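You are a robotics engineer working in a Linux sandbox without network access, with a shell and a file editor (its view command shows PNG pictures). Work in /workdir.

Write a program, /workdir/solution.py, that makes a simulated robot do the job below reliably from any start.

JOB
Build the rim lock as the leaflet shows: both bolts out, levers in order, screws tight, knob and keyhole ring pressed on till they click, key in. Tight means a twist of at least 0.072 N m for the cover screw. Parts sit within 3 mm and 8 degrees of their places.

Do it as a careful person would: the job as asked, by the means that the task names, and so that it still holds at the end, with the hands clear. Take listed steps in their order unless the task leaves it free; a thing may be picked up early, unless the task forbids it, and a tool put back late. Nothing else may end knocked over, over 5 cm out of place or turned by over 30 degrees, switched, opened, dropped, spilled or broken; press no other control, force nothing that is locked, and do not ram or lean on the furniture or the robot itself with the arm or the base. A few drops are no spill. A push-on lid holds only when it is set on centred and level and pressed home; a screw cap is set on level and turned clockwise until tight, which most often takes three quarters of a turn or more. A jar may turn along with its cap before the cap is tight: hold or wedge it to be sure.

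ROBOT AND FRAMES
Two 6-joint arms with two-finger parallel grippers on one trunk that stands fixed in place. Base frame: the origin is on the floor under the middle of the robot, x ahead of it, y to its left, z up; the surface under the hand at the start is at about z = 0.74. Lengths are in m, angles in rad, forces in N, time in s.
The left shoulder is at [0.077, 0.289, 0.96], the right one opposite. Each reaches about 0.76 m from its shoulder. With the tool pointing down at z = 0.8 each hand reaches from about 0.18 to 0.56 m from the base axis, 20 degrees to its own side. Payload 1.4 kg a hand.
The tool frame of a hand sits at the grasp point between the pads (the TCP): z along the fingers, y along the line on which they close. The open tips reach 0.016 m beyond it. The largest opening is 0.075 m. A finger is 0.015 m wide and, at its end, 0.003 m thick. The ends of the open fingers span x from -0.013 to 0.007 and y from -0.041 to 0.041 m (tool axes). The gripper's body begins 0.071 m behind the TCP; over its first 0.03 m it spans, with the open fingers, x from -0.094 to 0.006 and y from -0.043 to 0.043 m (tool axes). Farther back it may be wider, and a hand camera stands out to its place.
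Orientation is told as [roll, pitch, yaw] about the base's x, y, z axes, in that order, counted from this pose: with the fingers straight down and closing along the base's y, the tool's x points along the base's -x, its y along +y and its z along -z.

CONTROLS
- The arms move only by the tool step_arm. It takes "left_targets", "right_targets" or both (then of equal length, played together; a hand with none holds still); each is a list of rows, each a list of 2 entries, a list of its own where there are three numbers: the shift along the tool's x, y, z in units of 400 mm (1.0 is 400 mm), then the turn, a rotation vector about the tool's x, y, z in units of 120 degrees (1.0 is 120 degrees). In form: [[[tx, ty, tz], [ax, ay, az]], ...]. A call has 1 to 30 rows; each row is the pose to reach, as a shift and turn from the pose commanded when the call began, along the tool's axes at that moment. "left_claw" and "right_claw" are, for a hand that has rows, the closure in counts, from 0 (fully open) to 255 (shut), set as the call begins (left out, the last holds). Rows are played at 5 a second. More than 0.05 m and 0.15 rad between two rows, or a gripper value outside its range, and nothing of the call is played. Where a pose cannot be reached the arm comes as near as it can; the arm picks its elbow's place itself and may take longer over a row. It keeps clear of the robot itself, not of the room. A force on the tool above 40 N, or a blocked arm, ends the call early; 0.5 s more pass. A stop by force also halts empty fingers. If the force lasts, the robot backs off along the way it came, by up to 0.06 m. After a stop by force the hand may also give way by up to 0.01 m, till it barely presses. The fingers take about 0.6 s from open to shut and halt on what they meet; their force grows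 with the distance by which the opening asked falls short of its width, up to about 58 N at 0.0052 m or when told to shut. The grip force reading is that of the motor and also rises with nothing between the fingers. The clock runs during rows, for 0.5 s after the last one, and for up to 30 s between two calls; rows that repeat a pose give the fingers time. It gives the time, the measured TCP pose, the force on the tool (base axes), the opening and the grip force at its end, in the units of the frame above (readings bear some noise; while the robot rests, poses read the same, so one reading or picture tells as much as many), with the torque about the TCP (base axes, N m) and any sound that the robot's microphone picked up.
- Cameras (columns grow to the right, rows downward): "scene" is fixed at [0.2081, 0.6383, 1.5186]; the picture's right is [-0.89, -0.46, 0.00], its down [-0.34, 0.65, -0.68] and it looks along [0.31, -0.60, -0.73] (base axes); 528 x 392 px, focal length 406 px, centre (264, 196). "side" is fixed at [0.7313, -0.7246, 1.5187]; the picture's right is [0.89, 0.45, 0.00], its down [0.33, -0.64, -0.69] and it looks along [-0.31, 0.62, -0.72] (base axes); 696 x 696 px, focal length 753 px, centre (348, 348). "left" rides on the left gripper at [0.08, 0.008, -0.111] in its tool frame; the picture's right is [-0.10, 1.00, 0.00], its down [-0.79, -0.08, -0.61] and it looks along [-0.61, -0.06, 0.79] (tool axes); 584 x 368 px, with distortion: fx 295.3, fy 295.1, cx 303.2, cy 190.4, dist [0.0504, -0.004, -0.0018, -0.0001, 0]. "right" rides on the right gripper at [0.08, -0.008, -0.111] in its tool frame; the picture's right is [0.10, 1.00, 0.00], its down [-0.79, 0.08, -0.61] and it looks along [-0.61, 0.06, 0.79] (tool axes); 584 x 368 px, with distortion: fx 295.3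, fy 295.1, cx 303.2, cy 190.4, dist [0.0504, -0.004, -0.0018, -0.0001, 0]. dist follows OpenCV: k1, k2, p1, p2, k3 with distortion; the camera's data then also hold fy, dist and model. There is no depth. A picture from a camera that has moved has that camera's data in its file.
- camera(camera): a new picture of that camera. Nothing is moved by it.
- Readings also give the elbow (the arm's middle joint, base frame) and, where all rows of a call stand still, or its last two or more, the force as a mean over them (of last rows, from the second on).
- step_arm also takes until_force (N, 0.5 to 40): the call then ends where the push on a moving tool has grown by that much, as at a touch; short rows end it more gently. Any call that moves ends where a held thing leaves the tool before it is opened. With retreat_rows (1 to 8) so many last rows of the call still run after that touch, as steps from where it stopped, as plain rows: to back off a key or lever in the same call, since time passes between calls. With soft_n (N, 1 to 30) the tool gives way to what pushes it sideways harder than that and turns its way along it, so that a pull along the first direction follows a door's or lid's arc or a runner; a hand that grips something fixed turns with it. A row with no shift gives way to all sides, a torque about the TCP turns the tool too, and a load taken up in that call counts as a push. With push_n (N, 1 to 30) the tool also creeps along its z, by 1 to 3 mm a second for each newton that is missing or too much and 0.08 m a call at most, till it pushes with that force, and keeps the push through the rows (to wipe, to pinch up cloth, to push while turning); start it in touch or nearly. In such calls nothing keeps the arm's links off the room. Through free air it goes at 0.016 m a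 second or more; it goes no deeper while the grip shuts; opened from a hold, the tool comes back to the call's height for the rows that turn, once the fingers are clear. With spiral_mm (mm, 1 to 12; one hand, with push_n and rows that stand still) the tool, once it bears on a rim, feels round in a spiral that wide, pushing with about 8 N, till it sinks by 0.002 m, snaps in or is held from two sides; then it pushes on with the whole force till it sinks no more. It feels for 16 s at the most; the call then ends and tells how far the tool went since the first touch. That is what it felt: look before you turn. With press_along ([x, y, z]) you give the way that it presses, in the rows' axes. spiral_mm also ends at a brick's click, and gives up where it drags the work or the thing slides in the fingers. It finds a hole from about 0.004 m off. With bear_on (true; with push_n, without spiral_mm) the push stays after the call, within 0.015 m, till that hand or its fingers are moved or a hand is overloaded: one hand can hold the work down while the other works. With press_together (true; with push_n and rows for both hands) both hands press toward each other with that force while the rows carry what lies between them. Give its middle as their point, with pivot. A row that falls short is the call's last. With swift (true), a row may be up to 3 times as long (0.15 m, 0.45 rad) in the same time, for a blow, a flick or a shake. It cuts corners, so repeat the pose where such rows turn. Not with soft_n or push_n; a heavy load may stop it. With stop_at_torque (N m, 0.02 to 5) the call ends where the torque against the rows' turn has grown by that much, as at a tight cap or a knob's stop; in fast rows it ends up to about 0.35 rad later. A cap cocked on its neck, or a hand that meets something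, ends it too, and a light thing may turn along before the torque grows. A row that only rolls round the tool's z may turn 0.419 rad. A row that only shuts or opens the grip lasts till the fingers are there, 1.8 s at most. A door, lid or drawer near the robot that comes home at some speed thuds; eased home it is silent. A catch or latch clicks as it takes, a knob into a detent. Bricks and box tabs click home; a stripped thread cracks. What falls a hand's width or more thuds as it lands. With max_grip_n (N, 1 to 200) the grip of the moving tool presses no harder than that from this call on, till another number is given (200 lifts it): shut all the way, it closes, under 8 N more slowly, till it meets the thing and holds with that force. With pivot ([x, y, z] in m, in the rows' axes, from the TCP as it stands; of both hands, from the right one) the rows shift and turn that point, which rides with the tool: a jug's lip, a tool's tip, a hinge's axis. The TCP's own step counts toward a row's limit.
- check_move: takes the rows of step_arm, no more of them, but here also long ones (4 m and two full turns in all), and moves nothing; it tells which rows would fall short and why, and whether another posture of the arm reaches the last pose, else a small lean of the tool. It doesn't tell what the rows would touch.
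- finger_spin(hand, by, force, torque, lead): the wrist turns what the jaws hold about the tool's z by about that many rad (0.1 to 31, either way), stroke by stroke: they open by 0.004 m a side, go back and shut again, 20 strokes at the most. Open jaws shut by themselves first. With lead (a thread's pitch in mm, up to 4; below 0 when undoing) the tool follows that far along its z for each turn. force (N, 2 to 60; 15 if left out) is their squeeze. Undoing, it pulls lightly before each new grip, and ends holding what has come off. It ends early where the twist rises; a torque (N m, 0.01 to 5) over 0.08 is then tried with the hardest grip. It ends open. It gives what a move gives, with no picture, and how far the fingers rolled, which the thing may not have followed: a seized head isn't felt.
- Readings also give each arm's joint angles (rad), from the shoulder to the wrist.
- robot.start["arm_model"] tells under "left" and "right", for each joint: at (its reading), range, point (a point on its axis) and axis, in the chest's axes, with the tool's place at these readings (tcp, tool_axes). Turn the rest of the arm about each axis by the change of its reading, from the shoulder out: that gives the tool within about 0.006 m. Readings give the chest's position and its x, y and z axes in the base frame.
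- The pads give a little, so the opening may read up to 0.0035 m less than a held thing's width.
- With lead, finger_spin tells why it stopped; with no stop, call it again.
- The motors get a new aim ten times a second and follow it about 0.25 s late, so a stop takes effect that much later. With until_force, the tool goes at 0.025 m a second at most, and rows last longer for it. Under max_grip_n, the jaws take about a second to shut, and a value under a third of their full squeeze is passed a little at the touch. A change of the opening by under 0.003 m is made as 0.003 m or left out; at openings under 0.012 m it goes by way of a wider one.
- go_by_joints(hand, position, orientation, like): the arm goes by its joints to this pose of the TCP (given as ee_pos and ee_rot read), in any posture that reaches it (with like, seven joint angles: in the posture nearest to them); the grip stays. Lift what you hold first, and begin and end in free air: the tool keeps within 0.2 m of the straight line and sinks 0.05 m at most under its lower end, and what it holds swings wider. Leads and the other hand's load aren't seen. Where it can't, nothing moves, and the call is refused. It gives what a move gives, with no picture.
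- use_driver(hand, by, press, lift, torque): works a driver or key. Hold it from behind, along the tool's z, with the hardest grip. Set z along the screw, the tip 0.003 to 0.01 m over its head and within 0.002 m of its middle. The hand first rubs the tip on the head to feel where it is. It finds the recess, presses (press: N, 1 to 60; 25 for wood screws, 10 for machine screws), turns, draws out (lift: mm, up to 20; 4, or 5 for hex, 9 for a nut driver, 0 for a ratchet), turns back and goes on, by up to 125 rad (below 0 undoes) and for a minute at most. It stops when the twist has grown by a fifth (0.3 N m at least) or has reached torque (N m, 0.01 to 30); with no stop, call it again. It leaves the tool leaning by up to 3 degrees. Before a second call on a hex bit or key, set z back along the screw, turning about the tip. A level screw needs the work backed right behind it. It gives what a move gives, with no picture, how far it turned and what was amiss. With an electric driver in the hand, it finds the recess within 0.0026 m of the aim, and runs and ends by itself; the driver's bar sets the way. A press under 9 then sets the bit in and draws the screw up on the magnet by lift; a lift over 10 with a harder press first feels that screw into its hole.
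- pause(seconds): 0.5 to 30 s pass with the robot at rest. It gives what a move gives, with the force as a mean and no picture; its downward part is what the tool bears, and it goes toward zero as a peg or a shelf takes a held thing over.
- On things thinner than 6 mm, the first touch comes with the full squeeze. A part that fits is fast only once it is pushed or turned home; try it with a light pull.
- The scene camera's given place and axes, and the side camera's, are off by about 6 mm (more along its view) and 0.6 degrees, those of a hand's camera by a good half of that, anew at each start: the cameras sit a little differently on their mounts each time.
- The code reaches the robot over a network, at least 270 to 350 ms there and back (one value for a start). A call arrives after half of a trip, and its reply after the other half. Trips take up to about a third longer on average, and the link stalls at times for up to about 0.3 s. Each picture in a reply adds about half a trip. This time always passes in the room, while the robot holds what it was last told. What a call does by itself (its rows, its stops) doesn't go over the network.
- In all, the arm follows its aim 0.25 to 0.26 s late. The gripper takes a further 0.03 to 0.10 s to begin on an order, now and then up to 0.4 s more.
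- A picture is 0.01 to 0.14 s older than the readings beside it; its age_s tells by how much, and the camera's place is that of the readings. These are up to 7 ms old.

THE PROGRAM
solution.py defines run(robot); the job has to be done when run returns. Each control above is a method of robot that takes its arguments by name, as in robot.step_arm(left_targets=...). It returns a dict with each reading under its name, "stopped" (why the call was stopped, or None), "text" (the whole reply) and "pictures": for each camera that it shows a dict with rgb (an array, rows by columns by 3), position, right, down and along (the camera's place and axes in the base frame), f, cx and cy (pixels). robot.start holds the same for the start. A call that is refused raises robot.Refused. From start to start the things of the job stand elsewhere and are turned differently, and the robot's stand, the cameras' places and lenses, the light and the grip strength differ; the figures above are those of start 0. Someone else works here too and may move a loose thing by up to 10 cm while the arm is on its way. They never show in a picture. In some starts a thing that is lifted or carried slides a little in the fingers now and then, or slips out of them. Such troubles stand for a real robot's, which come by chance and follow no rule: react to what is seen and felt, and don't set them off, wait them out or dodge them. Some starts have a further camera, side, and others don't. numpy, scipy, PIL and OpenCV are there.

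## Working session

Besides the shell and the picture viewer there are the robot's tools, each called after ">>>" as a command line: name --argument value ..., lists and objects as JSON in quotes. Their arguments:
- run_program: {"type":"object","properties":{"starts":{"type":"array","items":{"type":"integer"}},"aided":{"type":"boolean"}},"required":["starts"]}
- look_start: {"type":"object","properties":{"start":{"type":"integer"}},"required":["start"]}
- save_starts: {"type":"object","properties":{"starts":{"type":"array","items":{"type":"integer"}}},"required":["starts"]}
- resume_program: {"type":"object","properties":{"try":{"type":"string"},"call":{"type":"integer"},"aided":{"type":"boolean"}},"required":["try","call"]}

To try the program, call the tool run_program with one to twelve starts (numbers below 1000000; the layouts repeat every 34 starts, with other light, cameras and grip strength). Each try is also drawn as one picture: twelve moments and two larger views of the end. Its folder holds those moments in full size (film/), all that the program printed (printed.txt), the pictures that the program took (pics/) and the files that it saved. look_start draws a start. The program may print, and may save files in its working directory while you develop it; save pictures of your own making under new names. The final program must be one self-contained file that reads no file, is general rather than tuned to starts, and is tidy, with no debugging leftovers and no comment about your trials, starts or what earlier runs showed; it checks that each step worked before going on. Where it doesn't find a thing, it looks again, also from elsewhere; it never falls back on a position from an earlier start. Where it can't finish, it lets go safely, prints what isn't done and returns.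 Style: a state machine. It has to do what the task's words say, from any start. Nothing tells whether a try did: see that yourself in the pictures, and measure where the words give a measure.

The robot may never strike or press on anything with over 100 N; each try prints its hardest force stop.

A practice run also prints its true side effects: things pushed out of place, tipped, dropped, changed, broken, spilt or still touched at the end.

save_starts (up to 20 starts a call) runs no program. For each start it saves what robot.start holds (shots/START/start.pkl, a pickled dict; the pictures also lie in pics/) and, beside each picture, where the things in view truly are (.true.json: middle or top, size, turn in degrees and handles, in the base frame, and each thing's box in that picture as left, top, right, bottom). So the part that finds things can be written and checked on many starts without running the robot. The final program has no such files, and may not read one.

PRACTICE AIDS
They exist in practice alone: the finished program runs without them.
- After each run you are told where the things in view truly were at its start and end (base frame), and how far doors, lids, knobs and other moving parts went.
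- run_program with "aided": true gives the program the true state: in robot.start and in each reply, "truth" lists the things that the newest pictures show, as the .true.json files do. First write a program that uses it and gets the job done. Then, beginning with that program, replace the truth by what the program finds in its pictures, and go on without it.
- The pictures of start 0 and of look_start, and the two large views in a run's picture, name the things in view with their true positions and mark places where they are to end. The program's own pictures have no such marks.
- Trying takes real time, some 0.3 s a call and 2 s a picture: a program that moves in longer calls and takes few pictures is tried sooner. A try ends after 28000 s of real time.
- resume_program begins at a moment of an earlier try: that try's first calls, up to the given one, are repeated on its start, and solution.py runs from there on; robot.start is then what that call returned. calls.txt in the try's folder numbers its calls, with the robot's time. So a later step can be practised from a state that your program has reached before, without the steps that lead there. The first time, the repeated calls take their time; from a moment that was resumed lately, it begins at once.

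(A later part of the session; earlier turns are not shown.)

```bash
cd /workdir && cat src/g_parts.py src/j_plan.py
```

```text
# ---------------------------------------------------------------- the parts and how to hold them

PAD = np.array([(x, 0, z) for z in np.arange(16, -12, -0.25) for x in np.arange(-27, 5.6, 0.25)
                if x >= -5.2 - (16 - z) * 0.8])
TILTS = steps(60, 7.5)
SPINS = [flat(0, 0, 0, yaw) for yaw in range(0, 360, 15)]


@dataclass
class Grip:
    tool: np.ndarray    # the tool's pose in the part's frame
    width: float
    slack: float        # how much wider than that the fingers come to it
    cost: float
    final: bool         # the part can be put home in this grip


def pinches(point, across, width, beyond, cost=0.0, final=True, down=-Z, tilts=TILTS, leans=(0,), slack=8.0):
    """Grips that close along `across` on a point, with the fingertips that far beyond it."""
    grips = []
    for tilt in tilts:
        r = turn(Y, tilt)
        depths = PAD @ r[2]
        spot = PAD[np.abs(depths - depths.max() + beyond) < 0.2].mean(0)
        for y, lean in itertools.product((across, -across), leans):
            axes = np.c_[np.cross(y, down), y, down] @ turn(X, lean)
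            grips.append(Grip(pose(point - axes @ r @ spot, axes @ r), width, slack,
                              cost + (lean / 12) ** 2, final and not lean))
    return grips


def round_about(point, width, beyond, yaws, cost=0.0):
    return [grip for yaw in yaws for grip in pinches(point, turn(Z, yaw) @ X, width, beyond, cost)]


def any_way(point, across, width, beyond, cost=1.0, down=-Z):
    """Grips from all sides on a line through a part. They only serve to carry it."""
    return [grip for quarter in range(4) for grip in pinches(point, across, width, beyond, cost, False,
                                                             turn(across, 90 * quarter) @ down, steps(45, 15), (-15, 0, 15))]


def askew(point, width, beyond, down):
    """Grips on a lying rod that bring it round as the fingers close."""
    return [grip for skew in (-40, -20, 20, 40)
            for grip in pinches(point, turn(down, skew) @ X, width, beyond, 1.5 + (skew / 25) ** 2, False, down,
                                steps(45, 15), (-15, 0, 15), 10 + abs(skew) / 4)]


def lying(shape, rotation=np.eye(3), height=0.0):
    """The pose in which a shape, so turned, rests with its middle over the origin."""
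    corners = np.vstack(shape.corners) @ rotation.T
    low, high = corners.min(0), corners.max(0)
    return pose((*-(low + high)[:2] / 2, height - low[2]), rotation)


@dataclass(eq=False)
class Thing:
    """Something on the bench, and how to know it in a picture."""
    name: str
    shape: Shape
    colour: str
    rests: list = None          # poses in which it may lie, the likeliest first
    mark: Shape = None          # the piece of it that has the colour, if not all
    ground: str = "table"       # what is seen round that piece; None for anything else
    cue: str = "shade"          # what shows its edges best against the table
    rock: float = 0.0           # mm and degrees by which it may lie off its resting pose
    twins: list = None          # turns that leave it as it was
    where: np.ndarray = None
    tumbled: bool = False       # it lies in none of its resting poses

    def __post_init__(self):
        self.rests = self.rests or [lying(self.shape)]
        self.twins = np.array(self.twins or [pose()])

    @property
    def middle(self):
        return apply(self.where, self.shape.centre)

    @property
    def looseness(self):
        """The spread of its pose, in base axes, about a fair guess of where it lies."""
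        return sigmas((5, 5, self.rock or 0.3), (self.rock or 0.2, self.rock or 0.2, 8))

    @property
    def least_score(self):
        """The share of its edges that has to show for it to count as seen."""
        return {"steel": 0.15, "brass": 0.35, "any": 0.45}.get(self.colour, 0.28)

    def nearest_rest(self, where):
        """The resting pose that is nearest to a fitted one."""
        rest, twin = min(itertools.product(self.rests, self.twins), key=lambda pair: np.linalg.norm(
            (pair[0][2] - (where @ pair[1])[2] + (0, 0, 0, TABLE)) * (50, 50, 50, 1)))
        turned = (where @ twin)[:3, :3] @ rest[:3, :3].T
        place = flat(0, 0, TABLE, heading(turned[:2, 0] + turned[1::-1, 1] * (1, -1))) @ rest @ inv(twin)
        return shifted(place, (apply(where, self.shape.centre) - apply(place, self.shape.centre)) * (1, 1, 0))

    def rests_at(self, where, within):
        """Tells whether a pose is within about so many mm of a resting one."""
        shift, angle = self.apart(where, self.nearest_rest(where))
        return shift < within + self.rock and angle < within * (2 + 40 / self.shape.radius) + self.rock

    def at_rest(self, where):
        return where if self.rock or self.tumbled else self.nearest_rest(where)

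    def lay(self, where, within):
        """Takes it to lie at a pose, or in the nearest resting pose if that is within so many mm."""
        self.tumbled = not self.rests_at(where, within)
        self.where = self.at_rest(where)

    def is_round(self, where):
        return len(self.twins) >= len(SPINS) and abs(where[2, 2]) > 0.9

    def apart(self, a, b):
        """By how many mm and degrees two poses of it differ."""
        shift = np.linalg.norm(twist_between(a, b, self.shape.centre)[:3])
        if len(self.twins) >= len(SPINS):
            cosine = a[:3, 2] @ b[:3, 2]
            return shift, np.degrees(np.arccos(min(1.0, abs(cosine) if self.shape in (SPRING, RING) else cosine)))
        return shift, min(angle_between(a @ twin, b) for twin in self.twins)


@dataclass(eq=False)
class Part(Thing):
    """A piece of the lock, and how it goes in."""
    home: np.ndarray = None     # its pose in the case's frame
    entry: float = 0.0          # how far above its home it begins to be guided
    drop: float = 0.0           # how far above its home the fingers may stop
    enough: float = 2.5         # up to this far above its home it may be let go
    weight: float = 0.2
    slides: bool = False        # nothing holds it in its place along its x
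    tip: tuple = (0, 0, 0)      # the point of it that has the least room going in
    grips: list = None
    finish: str = None          # "screw" or "press", if it has to be made fast
    failed_grips: list = field(default_factory=list)
    fast: bool = False
    fitted: bool = False

    def is_in(self, home):
        """Tells whether it has gone into its place, whether or not it has been made fast."""
        shift = twist_between(home, self.where, self.shape.centre)
        proud = self.enough + 1 if self.finish else 2.1 + self.drop / 2
        return np.hypot(*shift[:2]) < 2.4 and -2.5 < shift[2] < proud and self.apart(home, self.where)[1] < 6.5

    def shunned(self, tools):
        """An extra cost on the grips that are like one that has failed."""
        return sum(1.5 * np.exp(((tools[:, :3, :3] * t[:3, :3]).sum((1, 2)) - 3) * 4) for t in self.failed_grips)


def fixtures():
    return (Thing("case", CASE, "dark", [pose()], mark=Shape(box(-75, 75, -56, 56, 8, RIM)), ground="warm"),
            Thing("lever rack", RACK, "warm"), Thing("spindle stand", STAND, "warm"),
            Thing("screwdriver", DRIVER, "any", [lying(DRIVER, turn(Y, 92))], twins=SPINS))


def works():
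    """The parts that go into the case, in the leaflet's order."""
    yield Part("deadbolt", DEADBOLT, "brass", home=pose((*PIVOT, FLOOR)), entry=19, weight=1.45, slides=True, tip=(30, 0, 0),
               grips=pinches((78, 0, 9), Y, 24, 3) + pinches((101, 0, 10), Y, 24, 2, 1)
               + pinches((88.5, 0, 10), X, 36.1, 4, 0.3) + any_way((80, 0, 8), Y, 24, 3)
               + any_way((80, 0, 8), Z, 16, 3, down=Y) + any_way((35, 0, 1.5), Y, 20, 2, 2))
    tail = Shape(Prism(arc(0, 0, 9.5, 98, 262) + [(31, -13.8), (31, 10), (20.3, 12.3)], 0, 3))
    flat_grips = (pinches((42, 0, 1.5), Y, 28, 2.0) + pinches((42, 0, 1.5), Y, 28, 1.3, 0.5)
                  + pinches((12.4, 0, 1.5), X, 43.8, 1.3, 3, False, slack=4.5)
                  + pinches((60, 0, 1.5), X, 8, 1.3, 3.5, False, slack=4.5)
                  + any_way((42, 0, 1.5), Y, 28, 2.5, 2) + any_way((55, 0, 1.5), Y, 28, 1.5, 2)
                  + any_way((0, 0, 1.5), Y, 19.2, 1.5, 2) + any_way((20, 0, 1.5), Z, 3, 0.5, 2, Y))
    for k, colour in enumerate(("red", "yellow", "green", "blue", "white")):
        yield Part(f"{colour} lever", LEVER, colour, [lying(LEVER, height=14), lying(LEVER)], tail, None,
                   home=pose((*PIVOT, 15 + 3 * k)), entry=16 - 3 * k, drop=0.3, enough=min(4, 14.4 - 3 * k), weight=0.4,
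                   grips=flat_grips)
    yield Part("latch", LATCH, "brass", home=pose((-55.5, LATCH_LINE, FLOOR)), entry=19, weight=0.85, slides=True, tip=(85, 0, 0),
               grips=pinches((66, 0, 1.8), Y, 10, 1.8, 0.5) + pinches((127.5, 7, 11), X, 34, 2.5, 0.5)
               + any_way((119, 0, 8), Y, 20, 3, 0.5) + any_way((119, 0, 8), Z, 16, 3, down=Y)
               + any_way((85, 0, 1.8), Y, 10, 1.8))
    yield Part("follower", FOLLOWER, "brass", home=flat(*HUB, FLOOR, -90), entry=9, enough=3,
               grips=round_about((0, 0, 15.3), 17.8, 2.7, range(0, 180, 15), 0.4)
               + round_about((0, 0, 13), 17.8, 4, range(60, 121, 15)) + any_way((0, 0, 9), Y, 17.8, 3)
               + any_way((0, 0, 9), Z, 18, 3, down=Y) + any_way((23, 0, 9.5), Y, 7, 2.5, 2))
    yield Part("spring", SPRING, "steel", [lying(SPRING, turn(Y, 90), 0.4)], cue="tint",
               twins=[spin @ pose(r=turn(X, flip)) for spin in SPINS[::2] for flip in (0, 180)],
               home=pose((40.5, LATCH_LINE, 21.5), turn(Y, 90)), entry=12.5, drop=2, enough=4.5,
               grips=pinches((0, 0, 0), Y, 12, 2.5, down=X) + pinches((0, 0, 0), Y, 12, 2.5, 0.7, down=X, slack=4.5)
               + any_way((0, 0, 8), Y, 12, 3) + pinches((0, 0, 0), Z, 27, 3.5, 2, False, down=X))


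def trim():
    """The cover and what goes onto it, in the leaflet's order."""
    yield Part("cover", COVER, "dark", [lying(COVER, height=8)], rock=12, home=pose((0, 0, RIM)), entry=4.3,
               enough=2, weight=2.9, tip=(-46, 0, 0),
               grips=[grip for off in steps(75, 15) for grip in round_about((*HUB, 9), 23.8, 5, [22 + off], (off / 35) ** 2)])
    level = turn(X, 79.5) @ -Z
    by_head = (pinches((0, 0, 15.9), X, 8.8, 3.5, tilts=[0]) + pinches((0, 0, 15.9), X, 8.8, 4, 1, down=level)
               + pinches((0, 0, 6.5), X, 4.9, 2.4, 0.5, False, level, leans=(-15, 0, 15))
               + pinches((0, 0, 15.9), X, 8.8, 2.5, 1.2, False, level, leans=(-20, -10, 10, 20))
               + askew((0, 0, 7), 4.9, 2.4, level))
    for name, hole in zip(("first", "second"), SCREW_HOLES):
        yield Part(f"{name} screw", SCREW, "steel", [lying(SCREW, turn(X, -79.5))], cue="tint", twins=SPINS,
                   home=pose((*hole, LID - 14)), entry=14, drop=6, enough=8.5, grips=by_head, finish="screw")
    yield Part("spindle", SPINDLE, "steel", twins=SPINS[::6], home=flat(*HUB, FLOOR), entry=33.5, enough=6,
               grips=round_about((0, 0, 47), 7.7, 7, range(0, 90, 15)) + pinches((0, 0, 49), X, 7.7, 3.5, 1, down=Y)
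               + any_way((0, 0, 20), X, 8, 3.5))
    yield Part("rose", ROSE, "brass", twins=SPINS, home=pose((*HUB, LID)), entry=11.5, enough=4, weight=0.45,
               grips=pinches((0, 0, 1.2), X, 46, 1.2) + pinches((0, 0, 1.2), X, 46, 3, 1, False, Z)
               + pinches((0, 0, 1.2), X, 46, 3, 2, False, Y))
    yield Part("keyhole ring", RING, "brass", twins=[spin @ flip for spin in SPINS for flip in (pose(), pose(9 * Z, turn(X, 180)))],
               home=pose((*RING_SEAT, LID)), entry=4.2, finish="press",
               grips=pinches((0, 0, 6.3), X, 32, 3.2) + pinches((0, 0, 4.5), X, 32, 3, 1, False, Y))
    yield Part("knob", KNOB, "white", twins=SPINS, home=pose((*HUB, 45.5)), entry=20.5, enough=15, weight=1.4, finish="press",
               grips=pinches((0, 0, 32.3), X, 48.8, 10) + any_way((0, 0, 32.3), X, 48.8, 8) + any_way((0, 0, 8), X, 22.4, 4)
               + [grip for slope, width in ((30, 45.2), (45, 41.3), (60, 36.9)) for grip in pinches(
                   (0, 0, 32.3), turn(Y, slope) @ X, width, 8, slope / 12, False, turn(Y, slope) @ -Z, steps(75, 7.5))])
    level = turn(X, 97) @ -Z
    yield Part("key", KEY, "steel", [lying(KEY, turn(X, -97))], cue="tint", home=pose((*KEYHOLE, FLOOR)), entry=26, enough=3,
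               grips=pinches((0, 0, 76), Y, 3.6, 13) + pinches((0, 0, 73.5), X, 32, 7, 0.5)
               + [grip for z in (38, 26) for grip in pinches((0, 0, z), X, 6, 4, (38 - z) / 12, False, level, leans=steps(30, 10))]
               + askew((0, 0, 38), 6, 4, level) + any_way((0, 0, 38), X, 6, 3, 1.5) + any_way((0, 0, 38), Y, 6, 3, 1.5))


# ---------------------------------------------------------------- choosing hands and grips

RELEASE = 3.5
HAND = hand_points(0)
SPREAD = hand_points(1) - HAND
SIGHT = np.linspace((80, 0, -111), (15, 0, 16), 10)
MARGIN = np.clip(-HAND[:, 2] - 10, 0, 35) / 5


def moved(tools, by):
    tools = tools.copy()
    tools[..., :3, 3] += by
    return tools


def hand_at(tools, openings):
    return apply_each(tools, HAND + SPREAD * np.asarray(openings)[..., None, None])


def spread_out(tools, costs, count):
    """Indices of up to so many cheap grips that differ in their attitudes."""
    costs, chosen = costs.copy(), []
    while len(chosen) < count and np.isfinite(costs).any():
        chosen.append(costs.argmin())
        likeness = (tools[:, :3, :3] * tools[chosen[-1], :3, :3]).sum((1, 2))
        costs += np.exp((likeness - 3) * 8)
        costs[chosen[-1]] = np.inf
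    return np.array(chosen, int)


@dataclass
class Plan:
    """A hand takes a part and puts it home, or sets it down at `stop`, or holds it out there for the other.

    With `drag` it only lays a fingertip on the part and draws it that far.
    """
    cost: float = np.inf
    arm: Arm = None
    grip: Grip = None
    stop: np.ndarray = None
    taker: Arm = None
    taker_grip: Grip = None
    drag: np.ndarray = None


def cheapest(*plans):
    return min(plans, key=lambda plan: plan.cost, default=Plan())


class Planner:
    """Weighs all grips of a part by reach and clearance, for each hand and each way to its home."""
    RELAY, HANDOVER = 3.0, 3.5
    MEETING = np.array([330.0, 0.0, TABLE + 190])

    def __init__(self, bench, part):
        self.bench, self.part, self.others = bench, part, bench.others(part)
        grips = [g for g in part.grips if (part.shape.gap(hand_at(g.tool, g.width + g.slack)) - MARGIN).min() > 0.4]
        self.grips = [Grip(twin @ g.tool, g.width, g.slack, g.cost, g.final) for twin in part.twins for g in grips]
        self.tools, self.widths, self.slacks, self.own, final = (np.array([getattr(g, key) for g in self.grips])
                                                                 for key in ("tool", "width", "slack", "cost", "final"))
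        self.own += part.shunned(self.tools)
        self.home = {}
        for arm in bench.arms:
            costs = np.full(len(final), np.inf)
            costs[final] = self.home_costs(arm, self.tools[final], self.widths[final])
            self.home[arm] = np.tile(costs.reshape(len(part.twins), -1).min(0), len(part.twins))

    # ---- what a pose of the hand costs

    def reach_costs(self, arm, tools, rise):
        leeway = np.minimum(arm.leeway(tools), arm.leeway(moved(tools, rise)))
        return np.where(leeway > 2, 5 / np.maximum(leeway, 1) + 2.5 * (1 + tools[..., 2, 2]), np.inf)

    def costs(self, arm, tools, widths, slacks, rise, most=400):
        """The cost of each pose of the hand, which comes to it from `rise` away."""
        costs = self.reach_costs(arm, tools, rise)
        ok = np.isfinite(costs) & (platform_gap(apply_each(tools, SIGHT)) > 8).all(1)
        heights = tools[ok, 2, :3] @ HAND.T + tools[ok, 2, :3] @ SPREAD.T * widths[ok, None] + tools[ok, 2, 3:]
        ok[ok] = (heights - MARGIN > TABLE - 0.6).all(1)
        rise = np.broadcast_to(rise, (len(tools), 3))
        for some in np.array_split(np.flatnonzero(ok), ok.sum() // most + 1):
            points = hand_at(tools[some], (widths + slacks)[some])
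            free = ((self.bench.leaflet_gap(points) > MARGIN) & (platform_gap(points) > 25)).all(1)
            room = np.min([(gaps(points + share * rise[some, None], self.others) - MARGIN).min(1)
                           for share in (0, 0.2, 0.5)], axis=0)
            cluttered = (self.bench.clutter.gap(points) < MARGIN + 1).mean(1)
            costs[some] += np.where(free & (room > 0), np.maximum(3 - room, 0) ** 2 / 4, np.inf) + 4 * np.sqrt(cluttered)
        return np.where(ok, costs, np.inf)

    def home_costs(self, arm, tools, widths, lift=0.0):
        home = shifted(self.bench.case.where @ self.part.home, Z * (self.part.drop + lift))
        steepness = unit(apply_each(home @ tools, SIGHT[:1])[:, 0] - apply(home, self.part.tip))[:, 2]
        return self.costs(arm, home @ tools, widths, RELEASE, Z * (self.part.entry + 15)) + 2 * (1 - steepness)

    def pick_costs(self, arm, where, among=slice(None)):
        tools = where @ self.tools[among]
        return self.costs(arm, tools, self.widths[among], self.slacks[among], 30 * way_in(tools)) + self.own[among]

    def down_costs(self, arm, places, tools, widths):
        """What it costs to set the part down in some grips, and by how much it falls as the fingers touch first."""
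        falls = np.maximum(TABLE - hand_at(places @ tools, widths)[..., 2].min(1), 0)
        return self.costs(arm, moved(places @ tools, falls[:, None] * Z), widths, 8, 35 * Z) + falls / 3, falls

    # ---- the ways home

    def without_stop(self, picks):
        plans = []
        for arm, costs in picks.items():
            g = np.argmin(costs + self.home[arm])
            plans.append(Plan(costs[g] + self.home[arm][g], arm, self.grips[g]))
        return cheapest(*plans)

    def handovers(self, arm, among):
        """For each of some grips, the best plan that passes the part on to the other hand."""
        taker = next(other for other in self.bench.arms if other is not arm)
        onward = self.home[taker] + self.own
        takes = spread_out(self.tools, onward, 40)
        attitudes = Rotation.random(700, random_state=0).as_matrix()
        stops = np.array([pose(self.MEETING - r @ self.part.shape.centre, r) for r in attitudes])
        give, take = (self.reach_costs(a, t := stops[:, None] @ self.tools[k], -45 * t[..., :3, 2])
                      + 3 * np.maximum(a.sign * t[..., 1, 2] + 0.4, 0) for a, k in ((arm, among), (taker, takes)))
        plans = []
        for column, g in enumerate(among):
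            giver = [(shape, self.tools[g] @ where) for shape, where in hand_shapes(self.widths[g] + RELEASE)]
            room = np.min([(gaps(hand_at(self.tools[takes] @ pose(-Z * back), (self.widths + self.slacks)[takes]), giver)
                            - MARGIN).min(1, initial=99) for back in (0, 15)], axis=0)
            total = give[:, column, None] + take + onward[takes] + np.where(room > 0.5, 3 / np.maximum(room, 0.5), np.inf)
            plans.append(Plan())
            if np.isfinite(total).any():
                stop, t = np.unravel_index(total.argmin(), total.shape)
                plans[-1] = Plan(total.min() + self.HANDOVER, arm, self.grips[g], stops[stop], taker, self.grips[takes[t]])
        return plans

    def with_handover(self, picks):
        plans = []
        for arm, costs in picks.items():
            among = spread_out(self.tools, costs, 25)
            for g, plan in zip(among, self.handovers(arm, among)):
                plan.cost += costs[g]
                plans.append(plan)
        return cheapest(*plans)

    def free_places(self, rest):
        """Poses on the table, in one attitude, with room all round."""
        rng = np.random.default_rng(len(self.part.failed_grips))
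        places = np.array([flat(x, y, TABLE, yaw) @ rest for x, y, yaw in rng.uniform((250, -400, 0), (520, 400, 360), (2500, 3))])
        points = apply_each(places, self.part.shape.some(60))
        room = np.minimum(gaps(points, self.others), self.bench.clutter.gap(points)).min(1)
        return places[(room > min(11, room.max() - 0.1)) & (points[..., 0].min(1) > 225)][:600]

    def with_relay(self, picks, rest, onward):
        """The best plan that sets the part down, in that attitude, where a hand can take it better."""
        places = self.free_places(rest)
        upright = 3 * (1 + (rest @ self.tools)[:, 2, 2])
        firsts = {arm: spread_out(self.tools, costs + upright, 30) for arm, costs in picks.items()}
        seconds = {arm: spread_out(self.tools, costs + self.own + upright, 40) for arm, costs in onward.items()}
        rough = sum(np.min([(self.reach_costs(arm, places[:, None] @ self.tools[among], 45 * Z) + costs[arm][among])
                            .min(1, initial=np.inf) for arm, among in side.items()], axis=0)
                    for side, costs in ((firsts, picks), (seconds, onward)))
        best = Plan()
        for place in places[np.argsort(rough)[:25]]:
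            again = min((self.pick_costs(arm, place, among) + onward[arm][among]).min(initial=np.inf)
                        for arm, among in seconds.items())
            for arm, among in firsts.items():
                costs, falls = self.down_costs(arm, place, self.tools[among], self.widths[among])
                total = picks[arm][among] + costs + again + self.RELAY
                if total.min(initial=np.inf) < best.cost:
                    k = total.argmin()
                    best = Plan(total[k], arm, self.grips[among[k]], shifted(place, falls[k] * Z))
        return best

    def drags(self):
        """The shifts along the bench that have room, and what taking the part costs after each."""
        part = self.part
        points = apply(part.where, part.shape.some(80))
        among = np.flatnonzero((part.where @ self.tools)[:, 2, 2] < -0.5)
        among = among[::len(among) // 700 + 1]
        for by in (turn(Z, yaw) @ X * length for yaw in range(0, 360, 30) for length in (25, 55, 90)):
            swept = points + np.linspace(by / 6, by, 8)[:, None] + Z
            if gaps(swept, self.others).min() > 0 and self.bench.clutter.gap(swept[-1]).min() > 0 and swept[..., 0].min() > 215:
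                cost = min(self.pick_costs(arm, shifted(part.where, by), among).min(initial=np.inf) for arm in self.bench.arms)
                yield by, min(cost, 20 + (part.middle + by)[0] / 50) + np.linalg.norm(by) / 40

    def with_drag(self):
        """The best plan that draws the part, under a fingertip, to where it can be taken."""
        part, plans = self.part, []
        skin = apply(part.where, part.shape.skin)
        crest = skin[skin[:, 2] > skin[:, 2].max() - 1.5]
        turns = Rotation.random(5000, random_state=len(part.failed_grips)).as_matrix()
        drags = sorted(self.drags(), key=lambda drag: drag[1])[:5]
        for arm, opening in itertools.product(self.bench.arms, (0.0, WIDEST)):
            spot = crest[np.argmin(np.linalg.norm(crest - arm.linkage.base, axis=1)
                                   + 2 * np.linalg.norm(crest - part.middle, axis=1))]
            tips = hand_points(opening)[:20] @ np.swapaxes(turns, 1, 2)
            lowest = np.exp(tips[..., 2:].min(1, keepdims=True) - tips[..., 2:])
            tools = np.array([pose(spot - tip, r) for tip, r in zip((tips * lowest).sum(1) / lowest.sum(1), turns)])
            tools = tools[(turns[:, 2, 2] < -0.3) & (turns[:, 2, 0] < 0.6)]
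            widths = np.full(len(tools), opening)
            costs = self.costs(arm, tools, widths, 0, 20 * Z) + opening / 50 + part.shunned(inv(part.where) @ tools)
            among = np.argsort(costs)[:60]
            for by, onward in drags:
                total = costs[among] + sum(self.costs(arm, moved(tools[among], share * by), widths[among], 0, 20 * Z)
                                           for share in (0.5, 1)) / 4
                tool = inv(part.where) @ tools[among[total.argmin()]]
                plans.append(Plan(total.min() + onward, arm, Grip(tool, opening, 0, 0, False), drag=by))
        return cheapest(*plans)

    def for_pressing(self):
        """The hand and grip that take the part most nearly upright in its home."""
        home = self.bench.case.where @ self.part.home
        slants = np.degrees(np.arccos(np.clip(-(home @ self.tools)[:, 2, 2], -1, 1)))
        return self.without_stop({arm: self.pick_costs(arm, home) + slants for arm in self.bench.arms})

    def best(self):
        part = self.part
        picks = {arm: self.pick_costs(arm, part.where) for arm in self.bench.arms}
        upright = lying(part.shape, part.rests[0][:3, :3])
        plan = self.without_stop(picks)
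        if plan.cost > self.RELAY + 1.5:
            plan = cheapest(plan, self.with_relay(picks, upright, self.home))
        if plan.cost > self.HANDOVER + 3:
            plan = cheapest(plan, self.with_handover(picks))
        if not np.isfinite(plan.cost):
            rest = lying(part.shape, part.where[:3, :3])
            onward = {arm: np.full(len(self.grips), np.inf) for arm in self.bench.arms}
            for arm, costs in onward.items():
                among = spread_out(self.tools, self.own + 10 * (1 + (rest @ self.tools)[:, 2, 2]), 25)
                costs[among] = [p.cost for p in self.handovers(arm, among)]
            plan = self.with_relay(picks, rest, onward)
        return plan if np.isfinite(plan.cost) else self.with_drag()

    def face_home(self, hold):
        """Takes the held part as that of its twins which goes home best, and tells whether it can go home at all."""
        in_hands = hold.in_hand @ self.part.twins
        costs = self.home_costs(hold.arm, np.linalg.inv(in_hands), np.full(len(in_hands), hold.grip.width), 2.0)
        hold.in_hand, hold.seat = in_hands[costs.argmin()], hold.seat @ self.part.twins[costs.argmin()]
        return np.isfinite(costs.min())

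    def way_down(self, hold):
        """A place on the table for a part that is in a hand, in its usual attitude if that can be."""
        for attitude in (self.part.rests[0], hold.where):
            places = self.free_places(lying(self.part.shape, attitude[:3, :3]))
            costs, falls = self.down_costs(hold.arm, places, inv(hold.in_hand), np.full(len(places), hold.arm.opening))
            if np.isfinite(costs).any():
                return shifted(places[costs.argmin()], falls[costs.argmin()] * Z)
        raise Setback(f"there is no place to set the {self.part.name} down")
```

```bash
cd /workdir && cat src/l_job.py
```

```text
# ---------------------------------------------------------------- the job

class Job:
    """The state machine. Each state is a method that returns the next one, or None at the end."""
    PATIENCE = 12

    def __init__(self, robot):
        self.robot = robot
        self.bench = Bench([Arm(robot, side) for side in ("right", "left")])
        self.part = self.plan = self.hold = None
        self.last_seen = np.array([400.0, 0.0, TABLE])
        self.setbacks = 0

    def step(self, state):
        """Runs one state. A setback leads to recovery, and too many with one part to giving up."""
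        try:
            return state()
        except (Setback, ValueError, self.robot.Refused) as setback:
            print(f"{state.__name__}: {setback}")
            self.setbacks += 1
            return self.recover if self.setbacks <= self.PATIENCE else self.give_up

    @property
    def home(self):
        return self.bench.case.where @ self.part.home

    @property
    def leniency(self):
        """With each setback, a little less has to show of a part for it to count as seen."""
        return max(0.9 ** self.setbacks, 0.6)

    # ---- getting hold of a part

    def survey(self):
        for arm in self.bench.arms:
            arm.park()
        self.bench.survey()
        return self.next_part

    def next_part(self):
        self.part = next((part for part in self.bench.parts if not part.fitted), None)
        return self.finish if not self.part else self.find if self.part.where is None else self.choose

    def sighted(self, view):
        """Corrects the pose of the lying part by a close picture, and tells whether that shows it."""
        part = self.part
        doubt = sigmas((1.5, 1.5, 1), (2, 2, 3)) if part.tumbled else sigmas((1.5, 1.5, 0.5), (0.3, 0.3, 3))
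        yaws = [0] if part.is_round(part.where) else steps(9, 3)
        score, where = track(self.bench.match([view], part, part.where), part.at_rest(part.where), pose(part.middle),
                             doubt, (steps(7, 1), steps(7, 1), [0], [0], [0], yaws))
        if score > self.leniency * part.least_score:
            part.where = where
        return part.where is where

    def confirm(self, view):
        if not self.sighted(view):
            raise Setback(f"the {self.part.name} is not where it was")

    def choose(self):
        self.plan = Planner(self.bench, self.part).best()
        if not np.isfinite(self.plan.cost):
            raise Setback(f"no hand can get at the {self.part.name}")
        return self.pick if self.plan.drag is None else self.drag

    def drag(self):
        arm, part, grip = self.bench.use(self.plan.arm), self.part, self.plan.grip
        arm.set_opening(grip.width)
        arm.travel(shifted(part.where @ grip.tool, 20 * Z))
        self.confirm(arm.look())
        arm.move(shifted(part.where @ grip.tool, 3 * Z), 4.0)
        arm.drag(self.plan.drag)
        part.where = shifted(part.where, self.plan.drag)
        self.setbacks += 1
        return self.find if self.setbacks <= self.PATIENCE else self.give_up

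    def pick(self):
        arm, part, grip = self.bench.use(self.plan.arm), self.part, self.plan.grip
        way = way_in(part.where @ grip.tool)
        arm.set_opening(grip.width + grip.slack + 6)
        arm.travel(shifted(part.where @ grip.tool, 45 * way))
        self.confirm(arm.look())
        arm.set_opening(grip.width + grip.slack)
        arm.ease(shifted(part.where @ grip.tool, 18 * way))
        self.confirm(arm.look())
        arm.land(part.where @ grip.tool, way, 12, hand_at(part.where @ grip.tool, grip.width)[:, 2].min() < TABLE + 1)
        self.take_hold(arm, grip, part.where)
        self.hold.inspect(arm.look())
        arm.move(shifted(arm.tool, 45 * Z), 8.0)
        self.see_held()
        return self.fit if self.plan.stop is None else self.hand_over if self.plan.taker else self.set_down

    def take_hold(self, arm, grip, where):
        hold = Hold(self.bench, arm, self.part, grip, where)
        if not hold.firm:
            raise Setback(f"the fingers missed the {self.part.name}")
        self.hold = hold

    def see_held(self):
        """Looks at the part in the fingers, and returns the picture."""
        view = self.hold.arm.look()
        if not self.hold.firm or self.hold.inspect(view) < 0.8 * self.leniency * self.part.least_score:
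            raise Setback(f"the {self.part.name} is not in the fingers as it should be")
        return view

    def let_go(self, way):
        hold, self.hold = self.hold, None
        hold.let_go(way)

    def set_down(self):
        hold, stop, part = self.hold, self.plan.stop, self.part
        self.bench.use(hold.arm).travel(hold.tool_for(shifted(stop, 35 * Z)))
        hold.inspect(hold.arm.look())
        hold.arm.ease(*[hold.tool_for(shifted(stop, height * Z)) for height in (7, 5, 3, 1, 0, -1, -1.5)], force=0.6)
        self.let_go(40 * way_in(hold.arm.tool))
        part.lay(part.where, 5)
        return self.choose if not part.tumbled and self.sighted(hold.arm.look()) else self.find

    def hand_over(self):
        giving, taker, grip, part = self.hold, self.plan.taker, self.plan.taker_grip, self.part
        giver = giving.arm
        giver.travel(giving.tool_for(self.plan.stop))
        self.see_held()
        taker.set_opening(grip.width + grip.slack)
        where = giving.where
        taker.travel(where @ grip.tool @ pose(-45 * Z))
        fingers = [(shape, giver.tool @ place) for shape, place in hand_shapes(giver.opening)]
        for back in (18, 0):
            match = Match([taker.look()], part.shape, fingers, part.cue)
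            frame = pose(apply(where, part.shape.centre), taker.tool[:3, :3])
            _, where = track(match, where, frame, sigmas(1.2, 1), (steps(5, 1), steps(5, 1), [0], [0], [0], steps(3, 3)))
            taker.land(where @ grip.tool @ pose(-back * Z), -taker.tool[:3, 2], 10)
        self.take_hold(taker, grip, where)
        giving.let_go(-45 * giver.tool[:3, 2])
        giver.park()
        self.see_held()
        return self.fit

    # ---- putting it in

    def sight_home(self):
        view = self.see_held()
        return self.bench.sight_lock(view, (self.part.shape, self.hold.where)) @ self.part.home

    def fit(self):
        hold, part, arm = self.hold, self.part, self.hold.arm
        if not Planner(self.bench, part).face_home(hold):
            raise Setback(f"the {part.name} sits badly in the fingers")
        arm.travel(hold.tool_for(shifted(self.home, Z * (part.entry + 18))))
        home = self.sight_home()
        for _ in range(4):
            arm.ease(hold.tool_for(shifted(home, Z * (part.entry + 7))))
            home = self.sight_home()
            if hold.feel_in(home):
                if part.slides:
                    hold.line_up(home)
                self.let_go(Z * (part.entry + 22))
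                part.where = shifted(self.home, Z * (4 if part.finish == "screw" else 0))
                return self.fasten
        raise Setback(f"the {part.name} would not go in")

    def fasten(self):
        if self.part.fast or not self.part.finish:
            return self.check
        return self.screw_down if self.part.finish == "screw" else self.press_home

    def press_home(self):
        part = self.part
        plan = Planner(self.bench, part).for_pressing()
        if not np.isfinite(plan.cost):
            raise Setback(f"no hand can press the {part.name} on")
        arm, grip = self.bench.use(plan.arm), plan.grip
        arm.set_opening(grip.width + grip.slack)
        arm.travel(shifted(self.home @ grip.tool, 25 * Z))
        home = shifted(self.bench.sight_lock(arm.look()) @ part.home, Z)
        arm.land(home @ grip.tool, Z, 12)
        self.take_hold(arm, grip, home)
        arm.press()
        if not arm.clicked:
            raise Setback(f"the {part.name} did not click")
        self.let_go(Z * (part.entry + 22))
        return self.check

    def screw_down(self):
        spinner = Spinner(self.bench, self.part)
        height = spinner.measure()
        for _ in range(7):
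            spinner.run_down(max(height, 1.0))
            height = spinner.measure()
            if height < 2 and spinner.tighten():
                self.part.fast = True
                return self.check
        raise Setback(f"the {self.part.name} would not tighten")

    def check(self):
        hunt = Hunt(self.bench, self.part, self.leniency)
        if not hunt.at_home():
            raise Setback(f"the {self.part.name} is not seen in its place")
        return self.accept(hunt)

    def accept(self, hunt):
        """Notes the part as fitted, and how the lock looks with it."""
        self.part.where, self.part.fitted = self.home, True
        self.bench.lock_views = [hunt.revisit(before).keep(self.bench.things) for before in self.bench.lock_views]
        self.plan, self.setbacks = None, 0
        return self.next_part

    # ---- setbacks

    def recover(self):
        """Gets the empty hands clear. A part that is still held is set down, and any other is looked for."""
        if self.plan:
            self.part.failed_grips += [grip.tool for grip in (self.plan.grip, self.plan.taker_grip) if grip]
            self.plan = None
        if self.hold:
            self.hold.arm.take(self.robot.pause(seconds=1))
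            if not self.hold.firm:
                self.part.where, self.hold = self.hold.where, None
        for arm in self.bench.arms:
            if not arm.parked and not (self.hold and self.hold.arm is arm):
                arm.withdraw()
        if self.part:
            return self.put_back if self.hold else self.find
        return self.next_part if self.bench.lock_views else self.survey

    def put_back(self):
        self.plan = Plan(stop=Planner(self.bench, self.part).way_down(self.hold))
        return self.set_down

    def find(self):
        part = self.part
        if part.where is not None:
            self.last_seen = part.middle
        hunt = Hunt(self.bench, part, self.leniency)
        if not hunt.find(self.last_seen):
            raise Setback(f"the {part.name} was not found")
        if not part.is_in(self.home):
            return self.choose
        return self.fasten if part.finish and not part.fast else self.accept(hunt)

    def give_up(self):
        """Sets down what is held, gets the hands clear and says what is left to do."""
        if self.hold and self.step(self.put_back) == self.set_down:
            self.step(self.set_down)
        self.hold = None
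        self.step(self.recover)
        self.step(self.finish)
        print("Not done:", ", ".join(part.name for part in self.bench.parts if not part.fitted) or "parking the hands")

    def finish(self):
        for arm in self.bench.arms:
            arm.park()


def run(robot):
    job = Job(robot)
    state = job.survey
    while state:
        state = job.step(state)
```

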